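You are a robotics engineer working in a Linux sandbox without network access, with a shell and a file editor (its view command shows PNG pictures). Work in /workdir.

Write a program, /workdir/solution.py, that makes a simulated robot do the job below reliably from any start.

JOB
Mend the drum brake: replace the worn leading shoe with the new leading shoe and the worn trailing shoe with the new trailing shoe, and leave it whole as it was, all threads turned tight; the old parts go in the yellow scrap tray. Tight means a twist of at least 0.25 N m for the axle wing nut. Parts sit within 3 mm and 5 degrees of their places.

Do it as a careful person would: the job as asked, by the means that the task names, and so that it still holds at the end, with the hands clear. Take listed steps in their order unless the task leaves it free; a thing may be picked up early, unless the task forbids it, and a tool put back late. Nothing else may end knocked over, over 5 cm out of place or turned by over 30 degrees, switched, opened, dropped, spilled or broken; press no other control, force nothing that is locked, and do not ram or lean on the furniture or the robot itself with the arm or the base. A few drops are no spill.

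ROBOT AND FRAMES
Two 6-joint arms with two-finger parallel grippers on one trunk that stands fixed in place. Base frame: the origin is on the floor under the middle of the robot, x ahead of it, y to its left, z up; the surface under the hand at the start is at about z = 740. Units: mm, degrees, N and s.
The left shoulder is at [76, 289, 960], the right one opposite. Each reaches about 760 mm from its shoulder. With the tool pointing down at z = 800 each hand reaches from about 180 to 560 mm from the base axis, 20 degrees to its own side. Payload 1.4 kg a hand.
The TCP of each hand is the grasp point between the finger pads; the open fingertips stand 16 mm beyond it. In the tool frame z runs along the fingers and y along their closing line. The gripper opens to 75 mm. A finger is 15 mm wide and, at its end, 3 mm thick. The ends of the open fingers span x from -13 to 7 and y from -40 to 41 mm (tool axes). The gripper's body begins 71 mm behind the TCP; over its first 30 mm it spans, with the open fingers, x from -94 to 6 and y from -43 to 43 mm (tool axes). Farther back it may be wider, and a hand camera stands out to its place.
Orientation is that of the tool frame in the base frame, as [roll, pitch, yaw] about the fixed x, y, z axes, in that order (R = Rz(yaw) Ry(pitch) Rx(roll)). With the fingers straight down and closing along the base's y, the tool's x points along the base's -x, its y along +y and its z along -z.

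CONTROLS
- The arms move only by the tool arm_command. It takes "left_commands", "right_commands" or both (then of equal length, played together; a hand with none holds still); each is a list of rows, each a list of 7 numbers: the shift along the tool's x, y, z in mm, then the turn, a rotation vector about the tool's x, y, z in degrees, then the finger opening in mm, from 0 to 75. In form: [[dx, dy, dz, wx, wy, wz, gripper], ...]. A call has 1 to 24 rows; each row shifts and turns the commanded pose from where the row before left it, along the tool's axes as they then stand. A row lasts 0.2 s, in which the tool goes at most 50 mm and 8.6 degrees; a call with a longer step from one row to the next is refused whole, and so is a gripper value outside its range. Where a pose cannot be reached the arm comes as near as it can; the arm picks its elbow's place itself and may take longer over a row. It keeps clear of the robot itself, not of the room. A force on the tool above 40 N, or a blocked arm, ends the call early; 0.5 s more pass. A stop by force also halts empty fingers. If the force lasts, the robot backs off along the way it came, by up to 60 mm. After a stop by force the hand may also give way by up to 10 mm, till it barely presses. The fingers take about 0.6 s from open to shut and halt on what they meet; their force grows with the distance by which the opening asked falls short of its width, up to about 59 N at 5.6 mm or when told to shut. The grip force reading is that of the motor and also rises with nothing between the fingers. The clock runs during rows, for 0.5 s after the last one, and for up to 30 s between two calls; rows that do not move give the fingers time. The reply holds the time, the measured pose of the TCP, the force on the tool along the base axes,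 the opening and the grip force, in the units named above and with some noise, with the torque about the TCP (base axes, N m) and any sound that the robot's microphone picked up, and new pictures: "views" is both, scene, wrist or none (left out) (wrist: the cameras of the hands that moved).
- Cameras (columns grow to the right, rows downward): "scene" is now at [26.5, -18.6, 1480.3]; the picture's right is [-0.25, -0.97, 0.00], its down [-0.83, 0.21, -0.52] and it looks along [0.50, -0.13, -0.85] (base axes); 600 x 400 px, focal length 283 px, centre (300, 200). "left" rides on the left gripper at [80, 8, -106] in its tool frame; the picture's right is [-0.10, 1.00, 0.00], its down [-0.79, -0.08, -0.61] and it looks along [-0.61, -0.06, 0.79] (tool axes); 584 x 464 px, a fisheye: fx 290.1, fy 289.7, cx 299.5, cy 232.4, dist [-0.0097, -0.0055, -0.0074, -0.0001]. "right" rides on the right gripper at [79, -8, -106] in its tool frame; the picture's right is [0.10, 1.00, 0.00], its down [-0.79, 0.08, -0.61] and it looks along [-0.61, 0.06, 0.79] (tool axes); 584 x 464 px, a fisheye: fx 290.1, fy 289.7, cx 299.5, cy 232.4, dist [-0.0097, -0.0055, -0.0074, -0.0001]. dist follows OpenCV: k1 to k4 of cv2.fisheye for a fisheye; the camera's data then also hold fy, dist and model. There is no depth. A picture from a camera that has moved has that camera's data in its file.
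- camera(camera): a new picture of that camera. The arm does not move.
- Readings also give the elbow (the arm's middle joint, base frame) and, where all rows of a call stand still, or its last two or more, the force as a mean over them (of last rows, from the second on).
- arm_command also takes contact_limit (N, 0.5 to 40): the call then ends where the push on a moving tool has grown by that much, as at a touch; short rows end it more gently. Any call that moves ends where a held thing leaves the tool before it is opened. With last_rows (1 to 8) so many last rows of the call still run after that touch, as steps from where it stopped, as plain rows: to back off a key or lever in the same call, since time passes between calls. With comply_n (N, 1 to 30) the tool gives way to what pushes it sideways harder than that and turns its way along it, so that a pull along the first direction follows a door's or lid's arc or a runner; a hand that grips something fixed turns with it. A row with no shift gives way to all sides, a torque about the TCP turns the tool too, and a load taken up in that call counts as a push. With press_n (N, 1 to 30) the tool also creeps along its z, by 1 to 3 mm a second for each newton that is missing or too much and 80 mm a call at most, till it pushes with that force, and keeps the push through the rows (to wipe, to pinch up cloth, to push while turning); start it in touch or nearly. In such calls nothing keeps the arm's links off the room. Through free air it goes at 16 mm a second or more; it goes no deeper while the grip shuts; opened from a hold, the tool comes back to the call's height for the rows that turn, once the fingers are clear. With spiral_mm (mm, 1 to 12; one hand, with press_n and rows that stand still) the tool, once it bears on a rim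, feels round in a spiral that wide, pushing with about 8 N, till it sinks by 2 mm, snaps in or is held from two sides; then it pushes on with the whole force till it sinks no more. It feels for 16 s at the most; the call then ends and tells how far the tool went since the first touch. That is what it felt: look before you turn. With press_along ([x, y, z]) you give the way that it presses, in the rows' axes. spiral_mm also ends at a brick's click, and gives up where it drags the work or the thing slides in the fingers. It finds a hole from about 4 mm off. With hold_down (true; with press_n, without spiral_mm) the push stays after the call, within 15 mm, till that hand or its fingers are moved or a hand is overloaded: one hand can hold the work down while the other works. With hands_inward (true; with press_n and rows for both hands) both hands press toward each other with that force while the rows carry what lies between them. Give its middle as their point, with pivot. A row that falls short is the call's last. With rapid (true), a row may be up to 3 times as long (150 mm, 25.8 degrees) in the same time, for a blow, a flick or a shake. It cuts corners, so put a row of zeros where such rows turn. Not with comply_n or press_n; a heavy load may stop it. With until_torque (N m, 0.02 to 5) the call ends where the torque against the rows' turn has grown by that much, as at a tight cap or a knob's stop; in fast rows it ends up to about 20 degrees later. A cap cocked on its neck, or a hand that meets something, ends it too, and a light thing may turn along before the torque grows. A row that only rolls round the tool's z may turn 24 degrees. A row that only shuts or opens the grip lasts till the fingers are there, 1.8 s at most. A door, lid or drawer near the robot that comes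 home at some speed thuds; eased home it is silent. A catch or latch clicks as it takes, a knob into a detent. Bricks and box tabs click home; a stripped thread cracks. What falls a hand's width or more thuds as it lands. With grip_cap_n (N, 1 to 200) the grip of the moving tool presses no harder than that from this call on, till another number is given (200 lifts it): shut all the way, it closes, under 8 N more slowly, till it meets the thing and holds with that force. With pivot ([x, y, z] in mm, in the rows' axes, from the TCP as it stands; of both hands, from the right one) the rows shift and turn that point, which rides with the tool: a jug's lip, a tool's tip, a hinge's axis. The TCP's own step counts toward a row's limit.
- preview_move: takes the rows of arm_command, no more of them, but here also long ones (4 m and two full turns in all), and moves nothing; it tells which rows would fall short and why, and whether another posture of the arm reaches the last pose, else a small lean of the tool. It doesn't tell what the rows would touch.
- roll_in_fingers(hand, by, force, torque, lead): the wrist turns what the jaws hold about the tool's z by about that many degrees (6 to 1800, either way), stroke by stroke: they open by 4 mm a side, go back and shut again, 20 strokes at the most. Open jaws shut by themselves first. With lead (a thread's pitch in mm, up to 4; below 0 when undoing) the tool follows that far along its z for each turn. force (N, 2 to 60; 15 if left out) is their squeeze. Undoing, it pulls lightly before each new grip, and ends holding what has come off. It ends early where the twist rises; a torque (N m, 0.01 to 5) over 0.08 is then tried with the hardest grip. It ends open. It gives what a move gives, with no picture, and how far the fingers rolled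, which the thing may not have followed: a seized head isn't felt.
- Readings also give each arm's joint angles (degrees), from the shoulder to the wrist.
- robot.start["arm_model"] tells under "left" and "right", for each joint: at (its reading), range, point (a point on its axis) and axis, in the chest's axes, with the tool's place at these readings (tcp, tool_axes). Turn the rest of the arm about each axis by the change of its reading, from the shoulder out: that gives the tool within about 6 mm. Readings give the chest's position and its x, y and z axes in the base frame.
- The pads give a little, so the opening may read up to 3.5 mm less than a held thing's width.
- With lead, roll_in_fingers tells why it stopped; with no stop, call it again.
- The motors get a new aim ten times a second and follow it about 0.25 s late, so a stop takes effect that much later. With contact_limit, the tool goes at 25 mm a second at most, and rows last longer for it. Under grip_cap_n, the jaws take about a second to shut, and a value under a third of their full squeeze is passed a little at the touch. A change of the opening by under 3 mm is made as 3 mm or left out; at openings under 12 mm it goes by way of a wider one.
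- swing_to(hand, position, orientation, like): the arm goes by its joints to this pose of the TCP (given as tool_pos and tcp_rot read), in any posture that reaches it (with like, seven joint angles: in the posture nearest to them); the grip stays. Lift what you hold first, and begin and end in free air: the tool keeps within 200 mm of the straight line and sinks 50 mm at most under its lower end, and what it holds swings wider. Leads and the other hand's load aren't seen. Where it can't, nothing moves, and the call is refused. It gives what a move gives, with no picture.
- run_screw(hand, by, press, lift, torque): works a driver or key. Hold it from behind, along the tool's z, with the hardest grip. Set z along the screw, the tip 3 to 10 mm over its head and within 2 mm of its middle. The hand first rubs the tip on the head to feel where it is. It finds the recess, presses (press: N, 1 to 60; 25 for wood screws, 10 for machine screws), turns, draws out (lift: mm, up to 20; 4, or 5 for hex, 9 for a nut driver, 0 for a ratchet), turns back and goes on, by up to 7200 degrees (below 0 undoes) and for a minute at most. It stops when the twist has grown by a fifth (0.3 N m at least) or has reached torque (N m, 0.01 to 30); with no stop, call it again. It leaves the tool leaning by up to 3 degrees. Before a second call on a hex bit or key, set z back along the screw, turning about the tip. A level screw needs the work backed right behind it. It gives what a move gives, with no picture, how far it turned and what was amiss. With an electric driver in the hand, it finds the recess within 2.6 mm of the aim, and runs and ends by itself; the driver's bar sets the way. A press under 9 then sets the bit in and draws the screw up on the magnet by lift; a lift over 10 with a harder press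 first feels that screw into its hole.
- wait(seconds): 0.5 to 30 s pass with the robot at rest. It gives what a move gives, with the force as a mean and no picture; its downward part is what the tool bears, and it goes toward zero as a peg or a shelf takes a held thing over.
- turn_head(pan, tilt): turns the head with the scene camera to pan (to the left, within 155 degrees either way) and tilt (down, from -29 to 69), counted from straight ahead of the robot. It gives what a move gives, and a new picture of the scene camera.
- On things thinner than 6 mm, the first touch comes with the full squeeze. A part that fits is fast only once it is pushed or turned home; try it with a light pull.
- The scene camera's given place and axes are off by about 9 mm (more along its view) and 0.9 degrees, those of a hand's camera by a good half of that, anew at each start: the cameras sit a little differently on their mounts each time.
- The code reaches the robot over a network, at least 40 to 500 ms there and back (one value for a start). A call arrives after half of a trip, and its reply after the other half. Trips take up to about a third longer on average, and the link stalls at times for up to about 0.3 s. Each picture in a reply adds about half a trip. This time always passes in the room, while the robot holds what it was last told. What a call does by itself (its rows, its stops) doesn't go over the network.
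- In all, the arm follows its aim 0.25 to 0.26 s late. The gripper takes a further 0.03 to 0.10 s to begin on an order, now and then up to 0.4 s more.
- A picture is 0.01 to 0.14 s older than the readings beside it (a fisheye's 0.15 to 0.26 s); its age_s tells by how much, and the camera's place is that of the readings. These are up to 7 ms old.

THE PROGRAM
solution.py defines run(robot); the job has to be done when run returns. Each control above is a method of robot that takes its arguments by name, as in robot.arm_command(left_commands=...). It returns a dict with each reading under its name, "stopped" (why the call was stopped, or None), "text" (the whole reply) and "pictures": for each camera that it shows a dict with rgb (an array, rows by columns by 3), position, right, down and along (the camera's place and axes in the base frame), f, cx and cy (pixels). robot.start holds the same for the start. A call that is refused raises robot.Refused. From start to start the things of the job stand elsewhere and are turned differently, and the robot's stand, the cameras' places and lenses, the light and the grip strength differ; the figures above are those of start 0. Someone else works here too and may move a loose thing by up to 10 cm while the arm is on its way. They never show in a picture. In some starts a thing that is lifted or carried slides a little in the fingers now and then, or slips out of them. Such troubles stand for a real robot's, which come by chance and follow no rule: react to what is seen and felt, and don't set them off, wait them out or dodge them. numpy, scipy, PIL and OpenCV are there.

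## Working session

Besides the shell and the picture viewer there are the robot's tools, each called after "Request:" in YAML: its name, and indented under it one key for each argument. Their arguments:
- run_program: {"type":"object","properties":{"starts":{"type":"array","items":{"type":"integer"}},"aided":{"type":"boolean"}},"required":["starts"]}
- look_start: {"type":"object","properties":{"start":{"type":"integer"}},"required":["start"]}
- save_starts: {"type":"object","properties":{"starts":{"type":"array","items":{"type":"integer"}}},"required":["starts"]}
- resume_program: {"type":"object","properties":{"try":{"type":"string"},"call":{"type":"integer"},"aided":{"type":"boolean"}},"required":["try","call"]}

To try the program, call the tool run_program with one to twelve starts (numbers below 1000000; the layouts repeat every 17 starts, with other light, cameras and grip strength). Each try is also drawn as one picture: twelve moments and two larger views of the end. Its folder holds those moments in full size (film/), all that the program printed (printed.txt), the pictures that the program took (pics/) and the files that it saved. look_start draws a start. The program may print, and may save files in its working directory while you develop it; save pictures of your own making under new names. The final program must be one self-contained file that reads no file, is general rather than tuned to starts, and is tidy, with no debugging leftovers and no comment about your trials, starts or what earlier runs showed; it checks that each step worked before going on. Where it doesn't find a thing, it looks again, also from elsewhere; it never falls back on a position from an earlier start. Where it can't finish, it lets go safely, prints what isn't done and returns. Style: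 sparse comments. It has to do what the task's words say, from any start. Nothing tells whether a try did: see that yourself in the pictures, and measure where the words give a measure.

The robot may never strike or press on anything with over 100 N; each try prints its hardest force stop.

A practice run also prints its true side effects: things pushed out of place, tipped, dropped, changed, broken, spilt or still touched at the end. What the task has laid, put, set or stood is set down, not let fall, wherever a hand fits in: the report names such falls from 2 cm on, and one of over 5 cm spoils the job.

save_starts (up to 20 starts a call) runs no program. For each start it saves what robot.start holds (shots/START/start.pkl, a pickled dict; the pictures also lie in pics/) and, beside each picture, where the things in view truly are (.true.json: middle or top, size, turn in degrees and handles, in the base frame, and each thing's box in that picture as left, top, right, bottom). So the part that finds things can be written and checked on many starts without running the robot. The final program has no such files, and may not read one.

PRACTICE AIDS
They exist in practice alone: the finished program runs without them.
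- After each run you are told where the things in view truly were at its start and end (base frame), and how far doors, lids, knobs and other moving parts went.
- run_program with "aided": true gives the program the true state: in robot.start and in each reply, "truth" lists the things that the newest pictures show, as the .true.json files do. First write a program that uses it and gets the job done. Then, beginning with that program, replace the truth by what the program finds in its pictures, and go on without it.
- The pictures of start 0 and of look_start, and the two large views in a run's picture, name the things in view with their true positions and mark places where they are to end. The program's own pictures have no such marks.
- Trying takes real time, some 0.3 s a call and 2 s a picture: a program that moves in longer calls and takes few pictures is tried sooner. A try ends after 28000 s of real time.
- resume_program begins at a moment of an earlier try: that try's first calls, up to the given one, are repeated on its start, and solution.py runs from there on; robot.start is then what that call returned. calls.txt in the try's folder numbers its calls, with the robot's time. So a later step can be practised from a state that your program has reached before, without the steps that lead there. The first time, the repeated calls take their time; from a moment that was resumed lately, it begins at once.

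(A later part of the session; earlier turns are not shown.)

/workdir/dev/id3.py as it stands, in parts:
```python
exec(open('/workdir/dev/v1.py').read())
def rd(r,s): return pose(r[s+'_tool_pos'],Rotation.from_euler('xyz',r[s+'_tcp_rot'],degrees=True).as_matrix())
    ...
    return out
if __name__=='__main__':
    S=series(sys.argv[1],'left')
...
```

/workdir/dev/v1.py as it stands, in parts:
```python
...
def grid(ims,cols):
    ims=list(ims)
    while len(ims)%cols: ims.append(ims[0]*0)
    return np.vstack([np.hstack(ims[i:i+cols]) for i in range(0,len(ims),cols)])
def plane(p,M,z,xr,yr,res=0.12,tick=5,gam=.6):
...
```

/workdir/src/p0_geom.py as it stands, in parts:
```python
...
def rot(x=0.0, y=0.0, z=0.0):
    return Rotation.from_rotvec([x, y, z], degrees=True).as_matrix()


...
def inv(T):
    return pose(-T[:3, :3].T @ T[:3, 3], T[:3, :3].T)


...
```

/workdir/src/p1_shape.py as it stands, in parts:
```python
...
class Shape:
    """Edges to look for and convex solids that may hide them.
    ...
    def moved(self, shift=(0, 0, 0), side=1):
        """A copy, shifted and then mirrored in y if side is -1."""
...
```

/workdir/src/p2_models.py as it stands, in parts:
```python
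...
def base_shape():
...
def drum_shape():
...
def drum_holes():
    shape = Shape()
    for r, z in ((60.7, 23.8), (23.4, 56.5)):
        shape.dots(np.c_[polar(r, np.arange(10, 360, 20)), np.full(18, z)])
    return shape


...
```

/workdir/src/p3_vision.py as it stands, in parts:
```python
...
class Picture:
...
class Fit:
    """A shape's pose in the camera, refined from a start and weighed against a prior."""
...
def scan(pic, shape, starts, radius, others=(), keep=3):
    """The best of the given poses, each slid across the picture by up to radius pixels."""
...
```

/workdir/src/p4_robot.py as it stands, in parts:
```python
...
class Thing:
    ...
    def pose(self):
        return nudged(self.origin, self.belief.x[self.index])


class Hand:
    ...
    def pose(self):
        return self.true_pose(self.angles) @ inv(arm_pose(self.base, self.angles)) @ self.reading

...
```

```bash
cd /workdir; ls runs/008_start8/pics runs/010_start8/pics runs/007_start5/pics runs/006_start1/pics | grep png | tr '\n' ' '; ls runs/00[6789]*/ runs/010*/ | grep pkl; grep -c . runs/008_start8/calls.txt; python3 - <<'E'
import glob,cv2,numpy as np
fs=sorted(glob.glob('/workdir/runs/008_start8/pics/*left.png'))[1:13]
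ims=[cv2.resize(cv2.imread(f)[::-1,::-1][170:350,190:370],None,fx=2.2,fy=2.2,interpolation=cv2.INTER_CUBIC) for f in fs]
while len(ims)%4: ims.append(ims[0]*0)
cv2.imwrite('/tmp/a.png',np.vstack([np.hstack(ims[i:i+4]) for i in range(0,len(ims),4)]))
E
```

```text
000_left.png 000_right.png 000_scene.png 005_left.png 007_left.png 009_left.png 012_left.png 014_left.png 021_right.png 025_right.png 029_right.png 032_right.png 036_right.png 039_right.png 000_left.png 000_right.png 000_scene.png 005_left.png 008_left.png 014_left.png 020_left.png 032_left.png 038_left.png 000_left.png 000_right.png 000_scene.png 005_left.png 008_left.png 013_left.png 028_left.png 036_left.png 051_left.png 059_left.png 074_left.png 082_left.png 093_left.png 102_left.png 116_left.png 124_left.png 134_left.png 143_left.png 156_left.png 164_left.png 177_left.png 185_left.png 194_left.png 201_left.png 215_left.png 222_left.png 235_left.png 243_left.png 254_left.png 302_left.png 308_left.png 313_left.png 322_left.png 325_left.png 328_left.png 334_left.png 338_left.png 343_left.png 348_left.png 354_left.png 358_left.png 361_left.png 364_left.png 367_left.png 370_left.png 373_left.png 376_left.png 379_left.png 384_left.png 388_left.png s112.pkl
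s131.pkl
s149.pkl
s164.pkl
s183.pkl
s202.pkl
s219.pkl
s23.pkl
s42.pkl
s61.pkl
s77.pkl
s96.pkl
s237.pkl
s240.pkl
s243.pkl
s246.pkl
s249.pkl
s252.pkl
s255.pkl
s258.pkl
s261.pkl
log.pkl
s311.pkl
s343.pkl
222
```

View /tmp/a.png

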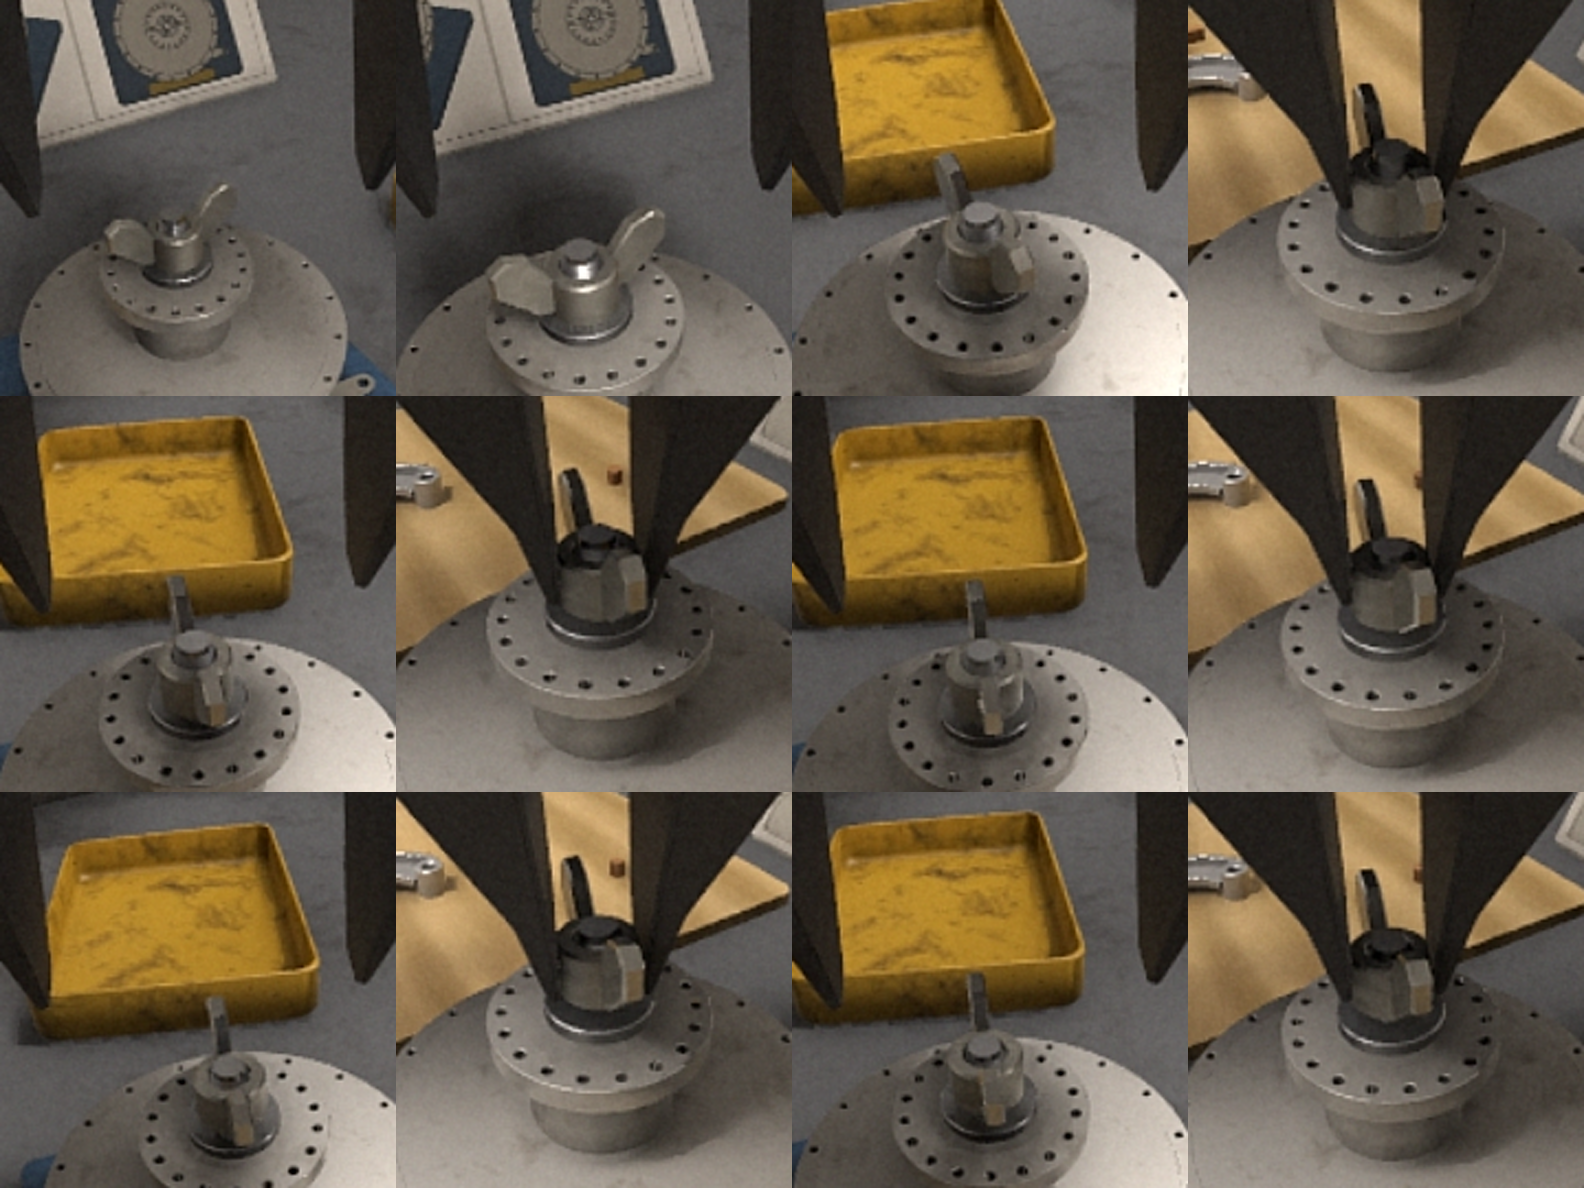

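```bash
cd /workdir; cat > dev/m_nut.py <<'E'
exec(open('/workdir/dev/v1.py').read())
import json
def load(path):
    d=json.load(open(path.replace('.png','.json'))); d['rgb']=cv2.imread(path)[...,::-1].copy(); return Picture(d)
def whole():
    return Shape(base_shape(),Shape(drum_shape(),drum_holes()).moved([0,0,37]))
views=[]
for f,c,yaw in [('008_start8/pics/%03d_left.png'%k,(485,77),0) for k in(5,8,13)]+[('007_start5/pics/%03d_left.png'%k,(492,64),5) for k in(5,8,14)]+[('006_start1/pics/%03d_left.png'%k,(521,19),6) for k in(5,7,9)]:
    pic=load('/workdir/runs/'+f); M=inv(pic.place)@pose([*c,740],rot(z=yaw)); sh=whole()
    st=scan(pic,sh,[pose(M[:3,3]*d,M[:3,:3]@rot(z=a)) for d in(.94,.97,1,1.03,1.06) for a in(-4,0,4)],50)
    ft=max((Fit([pic],sh,S,S,np.diag([100,100,100,25,25,25])) for S in st),key=lambda f:f.support); print(f,ft.support,inv(ft.pose)[:3,3])
    views.append([pic,ft.pose@pose([0,0,97]),[],0])
if __name__=='__main__':
    ims=[]
    for i in(1,4,7,8):
        pic,M=views[i][:2]
        ims.append(plane(pic,M@pose([-2,0,0],np.array([[0,0,-1],[0,1,0],[1,0,0.]])),0,(-5,30),(-30,30),res=.075,tick=5))
    cv2.imwrite('/tmp/a.png',grid(ims,2))
E
python3 dev/m_nut.py
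```

```text
008_start8/pics/005_left.png 0.8363636363636363 [-148.48   73.28  250.23]
008_start8/pics/008_left.png 0.8753541076487252 [-109.84   47.49  222.17]
008_start8/pics/013_left.png 0.8012820512820513 [ 43.63 107.21 217.59]
007_start5/pics/005_left.png 0.84375 [-129.05   99.27  252.19]
007_start5/pics/008_left.png 0.7716262975778547 [  9.09 115.2  212.  ]
007_start5/pics/014_left.png 0.7389830508474576 [  8.29 119.31 182.95]Traceback (most recent call last):
  File "/workdir/dev/m_nut.py", line 11, in <module>
    ft=max((Fit([pic],sh,S,S,np.diag([100,100,100,25,25,25])) for S in st),key=lambda f:f.support); print(f,ft.support,inv(ft.pose)[:3,3])
ValueError: max() iterable argument is empty
```

View /tmp/a.png

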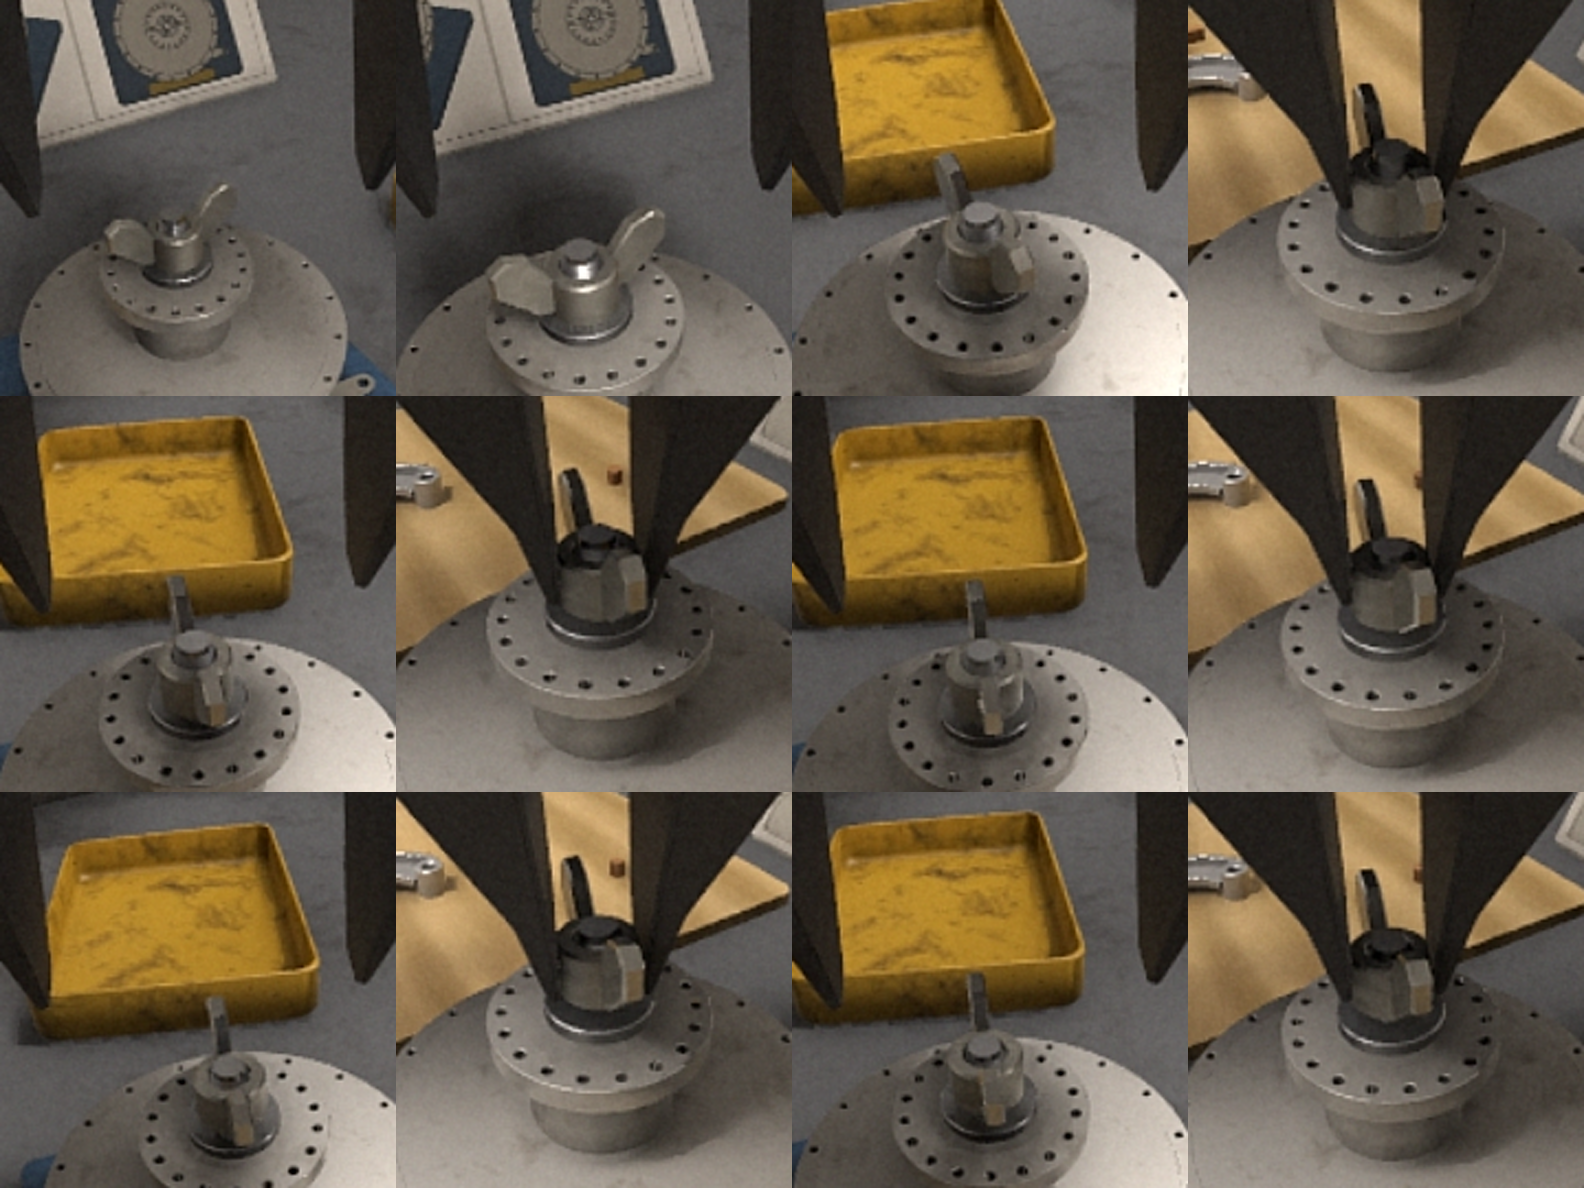

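```bash
cd /workdir; ls; ls src dev dev/keep runs; wc -l src/* dev/*.py; cat dev/build.sh
```

```text
dev
pics
runs
shots
solution.py
src
start0
dev:
build.sh
debug.py
fit0.py
geo.py
id3.py
ident.py
ident2.py
keep
kin.py
lib0.py
m_drum.py
m_drum2.py
m_fing.py
m_fing2.py
m_in.py
m_new.py
m_nut.py
mont.py
sharp.py
v1.py
x1.py
x10.py
x11.py
x12.py
x2.py
x3.py
x4.py
x5.py
x6.py
x7.py
x8.py
x9.py

dev/keep:
inside.pkl
new.pkl
poses.pkl

runs:
002_start1
003_start1
004_start5
005_start1
006_start1
007_start5
008_start8
009_start8
010_start8
011_start8
012_start5
012_start8
013_start8
014_start5
014_start8
015_start8
016_start8
017_start8
018_start8
019_start8
020_start8

src:
p0_geom.py
p1_shape.py
p2_models.py
p3_vision.py
p4_robot.py
  149 src/p0_geom.py
  130 src/p1_shape.py
   93 src/p2_models.py
  147 src/p3_vision.py
  197 src/p4_robot.py
  137 dev/debug.py
  148 dev/fit0.py
   35 dev/geo.py
   16 dev/id3.py
   24 dev/ident.py
   30 dev/ident2.py
   29 dev/kin.py
   43 dev/lib0.py
   34 dev/m_drum.py
   18 dev/m_drum2.py
   27 dev/m_fing.py
   48 dev/m_fing2.py
   40 dev/m_in.py
   21 dev/m_new.py
   18 dev/m_nut.py
   17 dev/mont.py
   18 dev/sharp.py
   77 dev/v1.py
   35 dev/x1.py
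   30 dev/x10.py
   40 dev/x11.py
   32 dev/x12.py
   45 dev/x2.py
   22 dev/x3.py
   33 dev/x4.py
   19 dev/x5.py
   24 dev/x6.py
   10 dev/x7.py
   26 dev/x8.py
   22 dev/x9.py
 1834 total
#!/bin/bash
# build.sh [experiment file]
cd /workdir; cat src/p[0-9]*.py > solution.py
if [ -n "$1" ]; then cat dev/debug.py "$1" >> solution.py; fi
python3 -c "import ast;ast.parse(open('/workdir/solution.py').read())"
```

```bash
cd /workdir; cat src/p0_geom.py src/p1_shape.py
```

```text
"""Change the shoes of a drum brake with two soft arms, guided by models fitted in the hand cameras."""
import cv2
import numpy as np
from scipy.spatial import ConvexHull
from scipy.spatial.transform import Rotation

TABLE = 740.0
DOWN = np.diag([-1.0, 1.0, -1.0])


class Trouble(Exception):
    pass


# ---------------------------------------------------------------- geometry

def rot(x=0.0, y=0.0, z=0.0):
    return Rotation.from_rotvec([x, y, z], degrees=True).as_matrix()


def rotvec(R):
    return Rotation.from_matrix(R).as_rotvec(degrees=True)


def pose(p=(0, 0, 0), R=None):
    T = np.eye(4)
    T[:3, 3] = p
    if R is not None:
        T[:3, :3] = R
    return T


def inv(T):
    return pose(-T[:3, :3].T @ T[:3, 3], T[:3, :3].T)


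def apply(T, P):
    return np.asarray(P, float) @ T[:3, :3].T + T[:3, 3]


def shifted(T, d):
    return pose(T[:3, 3] + d, T[:3, :3])


def raised(T, dz):
    return shifted(T, [0, 0, dz])


def nudged(T, x):
    """T moved by a shift and a rotation vector, both in its own axes."""
    return T @ pose(x[:3], rot(*x[3:]))


def between(A, B):
    D = inv(A) @ B
    return np.r_[D[:3, 3], rotvec(D[:3, :3])]


def blend(A, B, t):
    return pose(A[:3, 3] + t * (B[:3, 3] - A[:3, 3]), A[:3, :3] @ rot(*t * rotvec(A[:3, :3].T @ B[:3, :3])))


def stages(A, B, step, turn):
    way = between(A, B)
    n = int(max(1, np.ceil(norm(way[:3]) / step), np.ceil(norm(way[3:]) / turn)))
    return [blend(A, B, i / n) for i in range(1, n + 1)]


def turned(T, R, point):
    return pose(point + R @ (T[:3, 3] - point), R @ T[:3, :3])


def norm(v):
    return np.linalg.norm(v, axis=-1)


def wrap(a, period=360):
    return (a + period / 2) % period - period / 2


def polar(r, a):
    a = np.radians(a)
    return np.stack([r * np.cos(a), r * np.sin(a)], -1)


def bearing(v):
    return np.degrees(np.arctan2(v[1], v[0]))


def yaw_of(T):
    return np.degrees(np.arctan2(T[1, 0] - T[0, 1], T[0, 0] + T[1, 1]))


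def tilt_of(T):
    return np.degrees(np.arccos(np.clip(T[2, 2], -1, 1)))


def upright(T):
    return pose(T[:3, 3], rot(z=yaw_of(T)))


def tool(p, yaw, lean=0.0):
    """Fingers down, then leant away from the camera, which looks along the yaw."""
    return pose(p, rot(z=yaw) @ rot(y=-lean) @ DOWN)


# ---------------------------------------------------------------- arm kinematics

SHOULDER, UPPER, FORE, LINK = 20.0, 264.0, 252.3, 74.1
WRIST = np.array([44.0, 0.0, 166.3])
STIFFNESS = np.array([75.0, 75, 75, 14, 14, 14])  # N m per radian
DRAG = np.array([0.2, 0.42, 0.27, 0.3, 0.3, 0.22])  # degrees by which friction holds each joint back


def arm_pose(base, q):
    """q: bearing, bends of the shoulder, elbow and wrist, swing and roll."""
    slopes = np.cumsum(q[1:4])
    out, up = np.array([UPPER, FORE, LINK]) @ polar(1, slopes)[:, ::-1]
    R = rot(z=q[0]) @ rot(y=slopes[2]) @ rot(x=q[4]) @ rot(z=-q[5])
    return pose(base + [*polar(SHOULDER + out, q[0]), up] + R @ WRIST, R)


def arm_angles(base, T):
    w = T[:3, 3] - T[:3, :3] @ WRIST - base
    az = bearing(w)
    R = rot(z=-az) @ T[:3, :3]
    link = bearing([R[2, 2], R[0, 2]]) % 360
    swing = -np.degrees(np.arcsin(np.clip(R[1, 2], -1, 1)))
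    roll = -bearing((rot(x=-swing) @ rot(y=-link) @ R)[:, 0])
    v = np.array([w[2], norm(w[:2]) - SHOULDER]) - polar(LINK, link)
    span = norm(v)
    bend = [np.degrees(np.arccos(np.clip((a * a + span * span - b * b) / (2 * a * span), -1, 1)))
            for a, b in ((UPPER, FORE), (FORE, UPPER))]
    return np.array([az, bearing(v) - bend[0], sum(bend), link - bearing(v) - bend[1], swing, roll]), span


def arm_slack(base, T):
    """How far a pose is from the arm's limits, in millimetres or degrees."""
    q, span = arm_angles(base, T)
    return min(UPPER + FORE - span, 88 - abs(q[3] - 13.8), 118 - abs(q[5]), 80 - abs(q[4]), span - 150)


def arm_yield(base, q, force, point):
    """By how many degrees the joints must aim ahead to exert a force at a point of the tool."""
    at = apply(arm_pose(base, q), point)
    work = np.array([(apply(arm_pose(base, q + 0.01 * e), point) - at) @ force for e in np.eye(6)])
    return np.degrees(work / 1000 / np.radians(0.01) / STIFFNESS)


# ---------------------------------------------------------------- shapes

SKIP, ANY, LIGHT, DARK, BLUE, WARM, RED, DOT = range(8)


def along(P, step, *tags):
    P = np.asarray(P, float)
    s = np.r_[0, np.cumsum(norm(np.diff(P, axis=0)))]
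    n = max(2, int(s[-1] / step))
    at = (np.arange(n) + 0.5) * s[-1] / n
    i = np.searchsorted(s, at) - 1
    T = (P[i + 1] - P[i]) / (s[i + 1] - s[i])[:, None]
    return np.c_[P[i] + T * (at - s[i])[:, None], T, np.tile(tags, (n, 1))]


class Shape:
    """Edges to look for and convex solids that may hide them.

    Outlines run anticlockwise; the kind of an edge tells how its inside differs from its outside.
    """

    def __init__(self, *parts):
        self.edges, self.tubes, self.solids = [], [], []
        for part in parts:
            self.edges += part.edges
            self.tubes += part.tubes
            self.solids += part.solids

    def moved(self, shift=(0, 0, 0), side=1):
        """A copy, shifted and then mirrored in y if side is -1."""
        copy, shift, scale = Shape(), np.r_[shift, np.zeros(5)], np.array([1, side, 1, side, 1, side, 1, 1])
        copy.edges, copy.tubes = ([(E + shift) * scale for E in part] for part in (self.edges, self.tubes))
        copy.solids = [(np.c_[planes[:, :3] * scale[:3], planes[:, 3] + planes[:, :3] @ shift[:3]],
                        None if circle is None else (circle + [*shift[:2], 0]) * scale[:3])
                       for planes, circle in self.solids]
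        return copy

    def curve(self, P, front, back=None, step=2.5):
        self.edges.append(along(P, step, front, front if back is None else back))

    def tube(self, P, r, kind, step=2.0):
        self.tubes.append(along(P, step, r, kind))

    def line(self, a, b, front, back=None, cut=1.0, step=2.5):
        a, b = np.asarray(a, float), np.asarray(b, float)
        d = (b - a) / norm(b - a) * cut
        self.curve([a + d, b - d], front, back, step)

    def arc(self, c, r, z, front, back=None, span=(0, 360), step=2.5):
        self.curve(np.c_[c + polar(r, np.linspace(*span, 121)), np.full(121, z)], front, back, step)

    def outline(self, corners, z, front, back=None, cut=1.0, step=2.5):
        for a, b in zip(corners, np.roll(corners, -1, 0)):
            self.line([*a, z], [*b, z], front, back, cut, step)

    def dots(self, P):
        for t in ([1, 0, 0], [0, 1, 0]):
            self.edges.append(np.c_[P, np.tile([*t, DOT, DOT], (len(P), 1))])

    def cylinder(self, c, r, z0, z1, side=SKIP):
        self.solids.append((np.array([[0, 0, 1, z1], [0, 0, -1, -z0]], float), np.r_[c, r]))
        if side:
            self.tube([[*c, z0 + 1], [*c, z1 - 1]], r, side)

    def block(self, P):
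        planes = np.unique(np.round(ConvexHull(P).equations, 4), axis=0)
        self.solids.append((planes * [1, 1, 1, -1], None))

    def prism(self, corners, z0, z1):
        self.block([[*c, z] for c in corners for z in (z0, z1)])

    def band(self, r0, r1, span, z0, z1, pieces):
        cuts = np.linspace(*span, pieces + 1)
        for a, b in zip(cuts, cuts[1:]):
            inner = r0 / np.cos(np.radians(b - a) / 2)
            self.prism([polar(inner, a), polar(inner, b), *polar(r1, np.linspace(a, b, 3))], z0, z1)

    def seen_from(self, eye):
        E = np.vstack([np.zeros((0, 8))] + self.edges)
        facing = (np.cross(E[:, 3:6], [0, 0, 1]) * (eye - E[:, :3])).sum(1) > 0
        out = [np.c_[E[:, :6], np.where(facing, E[:, 6], E[:, 7])]]
        for tube in self.tubes:
            P, T, r = tube[:, :3], tube[:, 3:6], tube[:, 6:7]
            aside = np.cross(T, eye - P)
            sine = np.minimum(r / norm(aside)[:, None], 1)
            aside /= norm(aside)[:, None]
            for s in (1, -1):
                rim = P + r * (s * aside * np.sqrt(1 - sine ** 2) + np.cross(aside, T) * sine)
                out.append(np.c_[rim, s * T, tube[:, 7]])
        E = np.vstack(out)
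        E = E[(E[:, 6] != SKIP) & ~self.hides(E[:, :3], eye, -0.4)]
        return E[:, :3], E[:, 3:6], E[:, 6].astype(int)

    def hides(self, P, eye, grow):
        d = eye - P
        hidden = np.zeros(len(P), bool)
        for planes, circle in self.solids:
            rate = d @ planes[:, :3].T + 1e-9
            t = (planes[:, 3] + grow - P @ planes[:, :3].T) / rate
            lo, hi = np.where(rate < 0, t, 0).max(1), np.where(rate > 0, t, 1).min(1)
            if circle is not None:
                o = P[:, :2] - circle[:2]
                a, b = (d[:, :2] ** 2).sum(1) + 1e-9, (o * d[:, :2]).sum(1)
                root = np.sqrt(np.maximum(b * b - a * ((o * o).sum(1) - (circle[2] + grow) ** 2), 0))
                lo, hi = np.maximum(lo, (-b - root) / a), np.minimum(hi, (-b + root) / a)
            hidden |= hi > np.maximum(lo, 0)
        return hidden


def rectangle(x0, x1, y0, y1):
    return np.array([[x0, y0], [x1, y0], [x1, y1], [x0, y1]], float)


def finger_shape(width):
    shape = Shape()
    for s in (1, -1):
        def at(x, y, z):
            return [x, s * (width / 2 + y), z]
        chain = [at(-47.4, 0, -44.4), at(-7.5, 0, 15.4), at(6.1, 0, 16), at(6.1, 2.65, 16),
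                 at(6, 7.5, -10.8), at(6.5, 21.1, -44.4)]
        for a, b in zip(chain, chain[1:]):
            length = norm(np.subtract(a, b))
            shape.line(*((b, a) if s > 0 else (a, b)), DARK, cut=max(0.8, 0.12 * length), step=min(2, length / 9))
        shape.block(chain[1:5] + [at(-7.5, 2.65, 15.4), at(6, 0, -10.8), at(-25, 0, -10.8), at(-25, 6, -10.8)])
        shape.block([at(6, 0, -10.8), at(6, 7.5, -10.8), at(-25, 0, -10.8), at(-25, 6, -10.8)]
                    + [at(x, y, -71) for x in (7, -66) for y in (0, 33)])
    shape.prism(rectangle(-94, 7, -60, 60), -130, -62)
    return shape
```

```bash
cd /workdir; cat src/p2_models.py src/p3_vision.py
```

```text
# The brake's frame lies on the table under the axle, with the label toward -x.
PLATE, SHOE_Z, WEB, WIRE = 36.0, 45.0, 47.4, 49.6
EYE, HOLE = np.array([36.0, 9.45]), np.array([-15.3, 30.8])
LOOP = np.array([[21.3, 0], [19.8, 8], [15.9, 14.8], [7, 20.5], [0, 21.8], [-8, 24.5], HOLE])


def base_shape():
    shape = Shape()
    shape.outline(rectangle(-75, 75, -80, 80), 12.2, SKIP, BLUE, cut=9, step=4)
    shape.outline(rectangle(-75, 75, -80, 80), 3, BLUE, SKIP, cut=9, step=4)
    shape.outline(rectangle(-72.9, -59, -42.7, 42.7), 12.4, WARM)
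    shape.prism(rectangle(-75, 75, -80, 80), 3, 12.2)
    shape.arc((0, 0), 60.1, 30.8, WARM, SKIP, step=4)
    shape.cylinder((0, 0), 60, 31, 35)
    return shape


def plate_shape():
    shape = base_shape()
    shape.arc((0, 0), 60.1, 35.8, ANY, LIGHT, step=4)
    shape.cylinder((0, 0), 5, 50, 95, ANY)
    shape.cylinder((0, 0), 5, 95, 116)
    return shape


def shoe_shape(side, new):
    """A shoe about the axle, eye toward +x, on the left for side 1."""
    shape, dark = Shape(), ANY if new else DARK
    shape.arc((0, 0), 43.9, 8.8, ANY, span=(22, 161))
    shape.arc((0, 0), 43.9, 2.4, SKIP, ANY, span=(32, 158))
    shape.arc((0, 0), 26.7, 2.4, ANY, span=(32, 152))
    shape.arc((0, 0), 26.7, -2.4, SKIP, ANY, span=(32, 152))
    shape.arc((0, 0), 48, 8.8, BLUE if new else ANY, span=(34, 148))
    for span in ((21, 33), (149, 163)):
        shape.arc((0, 0), 48, 8.8, ANY, dark, span=span)
        shape.arc((0, 0), 48, -8.8, dark, SKIP, span=span)
    shape.arc((0, 0), 51.8, 7.9, ANY, span=(35, 147))
    shape.arc((0, 0), 51.8, -7.9, dark, SKIP, span=(35, 147))
    for r, a in ((51.8, 34), (51.8, 148), (48, 20), (48, 164), (48, 148)):
        shape.line([*polar(r, a), -8], [*polar(r, a), 8], ANY)
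    shape.arc(EYE, 8.5, 8.6, ANY, step=2)
    shape.arc(EYE, 4.05, 8.6, ANY, step=1.5)
    shape.cylinder(EYE, 8.5, -8.6, 8.6, ANY)
    shape.arc(HOLE, 2.05, 2.4, DARK, step=1.2)
    pad = rectangle(-42.9, -29, 4.2, 11.8)
    shape.outline(pad, 8.7, ANY, step=2)
    shape.prism(pad, -8.7, 8.7)
    for corner in pad[:2]:
        shape.line([*corner, -8.7], [*corner, 8.7], ANY)
    shape.band(43.9, 48, (20, 164), -8.8, 8.8, 10)
    shape.band(47, 51.8, (34, 148), -7.9, 7.9, 8)
    shape.band(26.7, 45, (20, 164), -2.4, 2.4, 6)
    return shape.moved(side=side)


def spring_shape():
    shape = Shape()
    loop = np.vstack([LOOP[:0:-1] * [1, -1], LOOP])
    shape.tube(np.c_[loop, np.zeros(len(loop))], 1.7, RED)
    for end in loop[[0, -1]]:
        shape.tube([[*end, -8.5], [*end, -1]], 1.6, RED, 1)
    return shape


def drum_shape():
    shape = Shape()
    shape.arc((0, 0), 64, 24.2, SKIP, LIGHT)
    shape.arc((0, 0), 27, 56.4, LIGHT, SKIP)
    shape.cylinder((0, 0), 57, 0, 23)
    shape.cylinder((0, 0), 64, 21, 23.8)
    shape.cylinder((0, 0), 19, 28, 50, ANY)
    shape.cylinder((0, 0), 27, 50.5, 56.4)
    return shape


def drum_holes():
    shape = Shape()
    for r, z in ((60.7, 23.8), (23.4, 56.5)):
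        shape.dots(np.c_[polar(r, np.arange(10, 360, 20)), np.full(18, z)])
    return shape


def nut_shape():
    shape = Shape()
    shape.cylinder((0, 0), 9.5, 0, 14, ANY)
    wing = np.array([[9.5, 2], [17, 6], [23.5, 14], [24, 21], [19, 24], [14, 21], [9.5, 14]])
    for s in (1, -1):
        shape.block([[x, s * r, z] for r, z in wing for x in (-2, 2)])
        for x in (-2, 2):
            shape.curve([[x, s * r, z] for r, z in wing], ANY, step=2)
    return shape


# ---------------------------------------------------------------- pictures

class Picture:
    def __init__(self, data):
        self.rgb = data['rgb']
        u, _, vt = np.linalg.svd(np.array([data['right'], data['down'], data['along']], float).T)
        self.place = pose(data['position'], u @ vt)
        self.f = np.array([data['f'], data.get('fy', data['f'])])
        self.centre = np.array([data['cx'], data['cy']])
        self.dist = np.r_[np.asarray(data['dist'])[::-1], 1] if 'dist' in data else None
        soft = cv2.GaussianBlur(self.rgb.astype(np.float32), (0, 0), 0.7)
        log = 100 * np.log(soft + 25)
        colour = cv2.GaussianBlur(log[..., :1] - log[..., :0:-1], (0, 0), 0.6) * [0.8, 1.2]
        grey = soft.mean(2)
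        self.channels = np.dstack([100 * np.sqrt(grey / np.percentile(grey, 75) + 0.1) * 1.6, colour]).astype(np.float32)
        light = self.channels[..., 0]
        self.spots = cv2.GaussianBlur(light, (0, 0), 2.6) - cv2.GaussianBlur(light, (0, 0), 0.9)

    def project(self, Q):
        r = norm(Q[..., :2]) + 1e-9
        angle = np.arctan2(r, Q[..., 2])
        out = np.tan(np.minimum(angle, 1.5)) if self.dist is None else angle * np.polyval(self.dist, angle ** 2)
        return Q[..., :2] * (out / r)[..., None] * self.f + self.centre

    def ray(self, uv):
        m = (uv - self.centre) / self.f
        r = norm(m) + 1e-9
        angle = np.arctan(r)
        for _ in range(0 if self.dist is None else 10):
            angle = r / np.polyval(self.dist, angle ** 2)
        return np.concatenate([m * (np.sin(angle) / r)[..., None], np.cos(angle)[..., None]], -1)

    def shows(self, uv, margin=4):
        inside = ((uv > margin) & (uv < np.array(self.rgb.shape[1::-1]) - 1 - margin)).all(-1)
        return inside if self.dist is None else inside & (norm(uv - self.centre) < 295)

    def edges(self, shape, M, others=()):
        """The shape's edge points in view, with their pixels and inward normals; M is its pose in the camera."""
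        P, T, kind = shape.seen_from(inv(M)[:3, 3])
        Q = apply(M, P)
        uv = self.project(Q)
        ok = self.shows(uv)
        for other, N in others:
            ok &= ~other.hides(apply(inv(N), Q), inv(N)[:3, 3], 1.0)
        t = self.project(apply(M, P + 0.1 * T)) - uv
        n = t[:, ::-1] * [1, -1] / (norm(t)[:, None] + 1e-12)
        return P[ok], kind[ok], uv[ok], n[ok]

    def sample(self, image, uv):
        uv = uv.astype(np.float32)
        return cv2.remap(image, uv[..., 0], uv[..., 1], cv2.INTER_LINEAR, borderMode=cv2.BORDER_REPLICATE)

    def match(self, kind, uv, n, reach):
        """For each point the distance along its normal to the best edge of its kind, and that edge's strength."""
        t = np.arange(-reach - 1, reach + 1.1, 0.5)
        line = uv[:, None] + n[:, None] * t[:, None]
        across = n[:, None, ::-1] * [1, -1]
        profile = sum(self.sample(self.channels, line + k * across) for k in (-1, 0, 1)) / 3
        g = contrast(profile[:, 2:] - profile[:, :-2], kind[:, None])
        t = t[2:-2]
        peak = (g[:, 1:-1] >= g[:, :-2]) & (g[:, 1:-1] > g[:, 2:]) & (g[:, 1:-1] > 0)
        k = (peak * np.sqrt(abs(g[:, 1:-1])) * np.exp(-(t / reach) ** 2)).argmax(1)
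        i = np.arange(len(k))
        offset = t[k] + 0.5 * vertex(g[i, k], g[i, k + 1], g[i, k + 2])
        strength = g[i, k + 1] * peak[i, k]
        dot = np.flatnonzero(kind == DOT)
        if len(dot):
            t = np.arange(-np.ceil(reach) - 1, reach + 1.1)
            grid = np.stack(np.meshgrid(t, t), -1).reshape(-1, 2)
            g = self.sample(self.spots, np.round(uv[dot])[:, None] + grid)
            k = np.where(abs(grid).max(1) < t[-1], g, -99).argmax(1)
            i = np.arange(len(k))
            fine = np.stack([vertex(g[i, k - s], g[i, k], g[i, k + s]) for s in (1, len(t))], 1)
            offset[dot] = ((np.round(uv[dot]) + grid[k] + fine - uv[dot]) * n[dot]).sum(1)
            strength[dot] = g[i, k] * (abs(fine).max(1) <= 0.5)
        return offset, strength


def vertex(a, b, c):
    return np.clip(0.5 * (a - c) / np.minimum(a - 2 * b + c, -1e-6), -1, 1)


def contrast(step, kind):
    light, warm, red = np.moveaxis(step, -1, 0)
    return np.select([kind == k for k in (ANY, LIGHT, DARK, BLUE, WARM, RED)],
                     [np.hypot(light, warm), light, -light, -warm, warm, red], 0)


class Fit:
    """A shape's pose in the camera, refined from a start and weighed against a prior."""

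    def __init__(self, pics, shape, start, prior, spread, others=(), reaches=(6, 4, 3, 2, 2)):
        M, weight = start, np.linalg.inv(spread)
        self.pose, self.info, self.support, self.count = M, np.zeros((6, 6)), 0.0, 0
        for reach in reaches:
            P, kind, uv, n = pics[0].edges(shape, M, others)
            if len(P) < 12:
                self.support = 0.0
                return
            offset, strength = np.hstack([pic.match(kind, uv, n, reach) for pic in pics])
            P, uv, n = (np.tile(a, (len(pics), 1)) for a in (P, uv, n))
            trust = np.clip((strength - 1) / 5, 0, 1)

            def miss(N):
                return ((pics[0].project(apply(N, P)) - uv) * n).sum(1) - offset

            for _ in range(3):
                r = miss(M)
                J = np.array([miss(nudged(M, 0.01 * e)) - r for e in np.eye(6)]).T / 0.01
                w = trust / (1 + (r / (0.3 * reach)) ** 2) ** 2
                self.info = J.T @ (J * w[:, None])
                M = nudged(M, -np.linalg.solve(self.info + weight, J.T @ (w * r) + weight @ between(prior, M)))
        self.pose, self.count = M, len(P)
        self.support = float(np.mean((strength > 1.8) & (abs(miss(M)) < 0.9)))


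def scan(pic, shape, starts, radius, others=(), keep=3):
    """The best of the given poses, each slid across the picture by up to radius pixels."""
    slopes = [cv2.GaussianBlur(cv2.Sobel(pic.channels, cv2.CV_32F, *o) / 8, (0, 0), 1) for o in ((1, 0), (0, 1))]
    maps, found = {}, []

    def evidence(kind, k):
        if (kind, k) not in maps:
            c, s = polar(1, k * 22.5)
            g = contrast(c * slopes[0] + s * slopes[1], kind) - abs(contrast(c * slopes[1] - s * slopes[0], kind))
            if kind == DOT:
                g = pic.spots
            g = cv2.dilate(np.clip(g, 0, 4).astype(np.float32), np.ones((3, 3)))
            maps[kind, k] = np.pad(cv2.GaussianBlur(g, (0, 0), 1), radius)
        return maps[kind, k]

    for M in starts:
        P, kind, uv, n = pic.edges(shape, M, others)
        if len(P) < 12:
            continue
        score = np.zeros((radius + 1, radius + 1), np.float32)
        picked = np.unique(np.linspace(0, len(P) - 1, 250).astype(int))
        sector = np.round(np.arctan2(n[:, 1], n[:, 0]) * 8 / np.pi).astype(int) % 16 * (kind < DOT)
        for i in picked:
            x, y = np.round(uv[i]).astype(int)
            score += evidence(kind[i], sector[i])[y:y + 2 * radius + 1:2, x:x + 2 * radius + 1:2]
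        y, x = np.unravel_index(score.argmax(), score.shape)
        a, b = pic.ray(uv.mean(0)), pic.ray(uv.mean(0) + [2 * x - radius, 2 * y - radius])
        found.append((score[y, x] / max(len(picked), 40), pose(R=rot(*np.degrees(np.cross(a, b)))) @ M))
    return [M for _, M in sorted(found, key=lambda f: -f[0])[:keep]]
```

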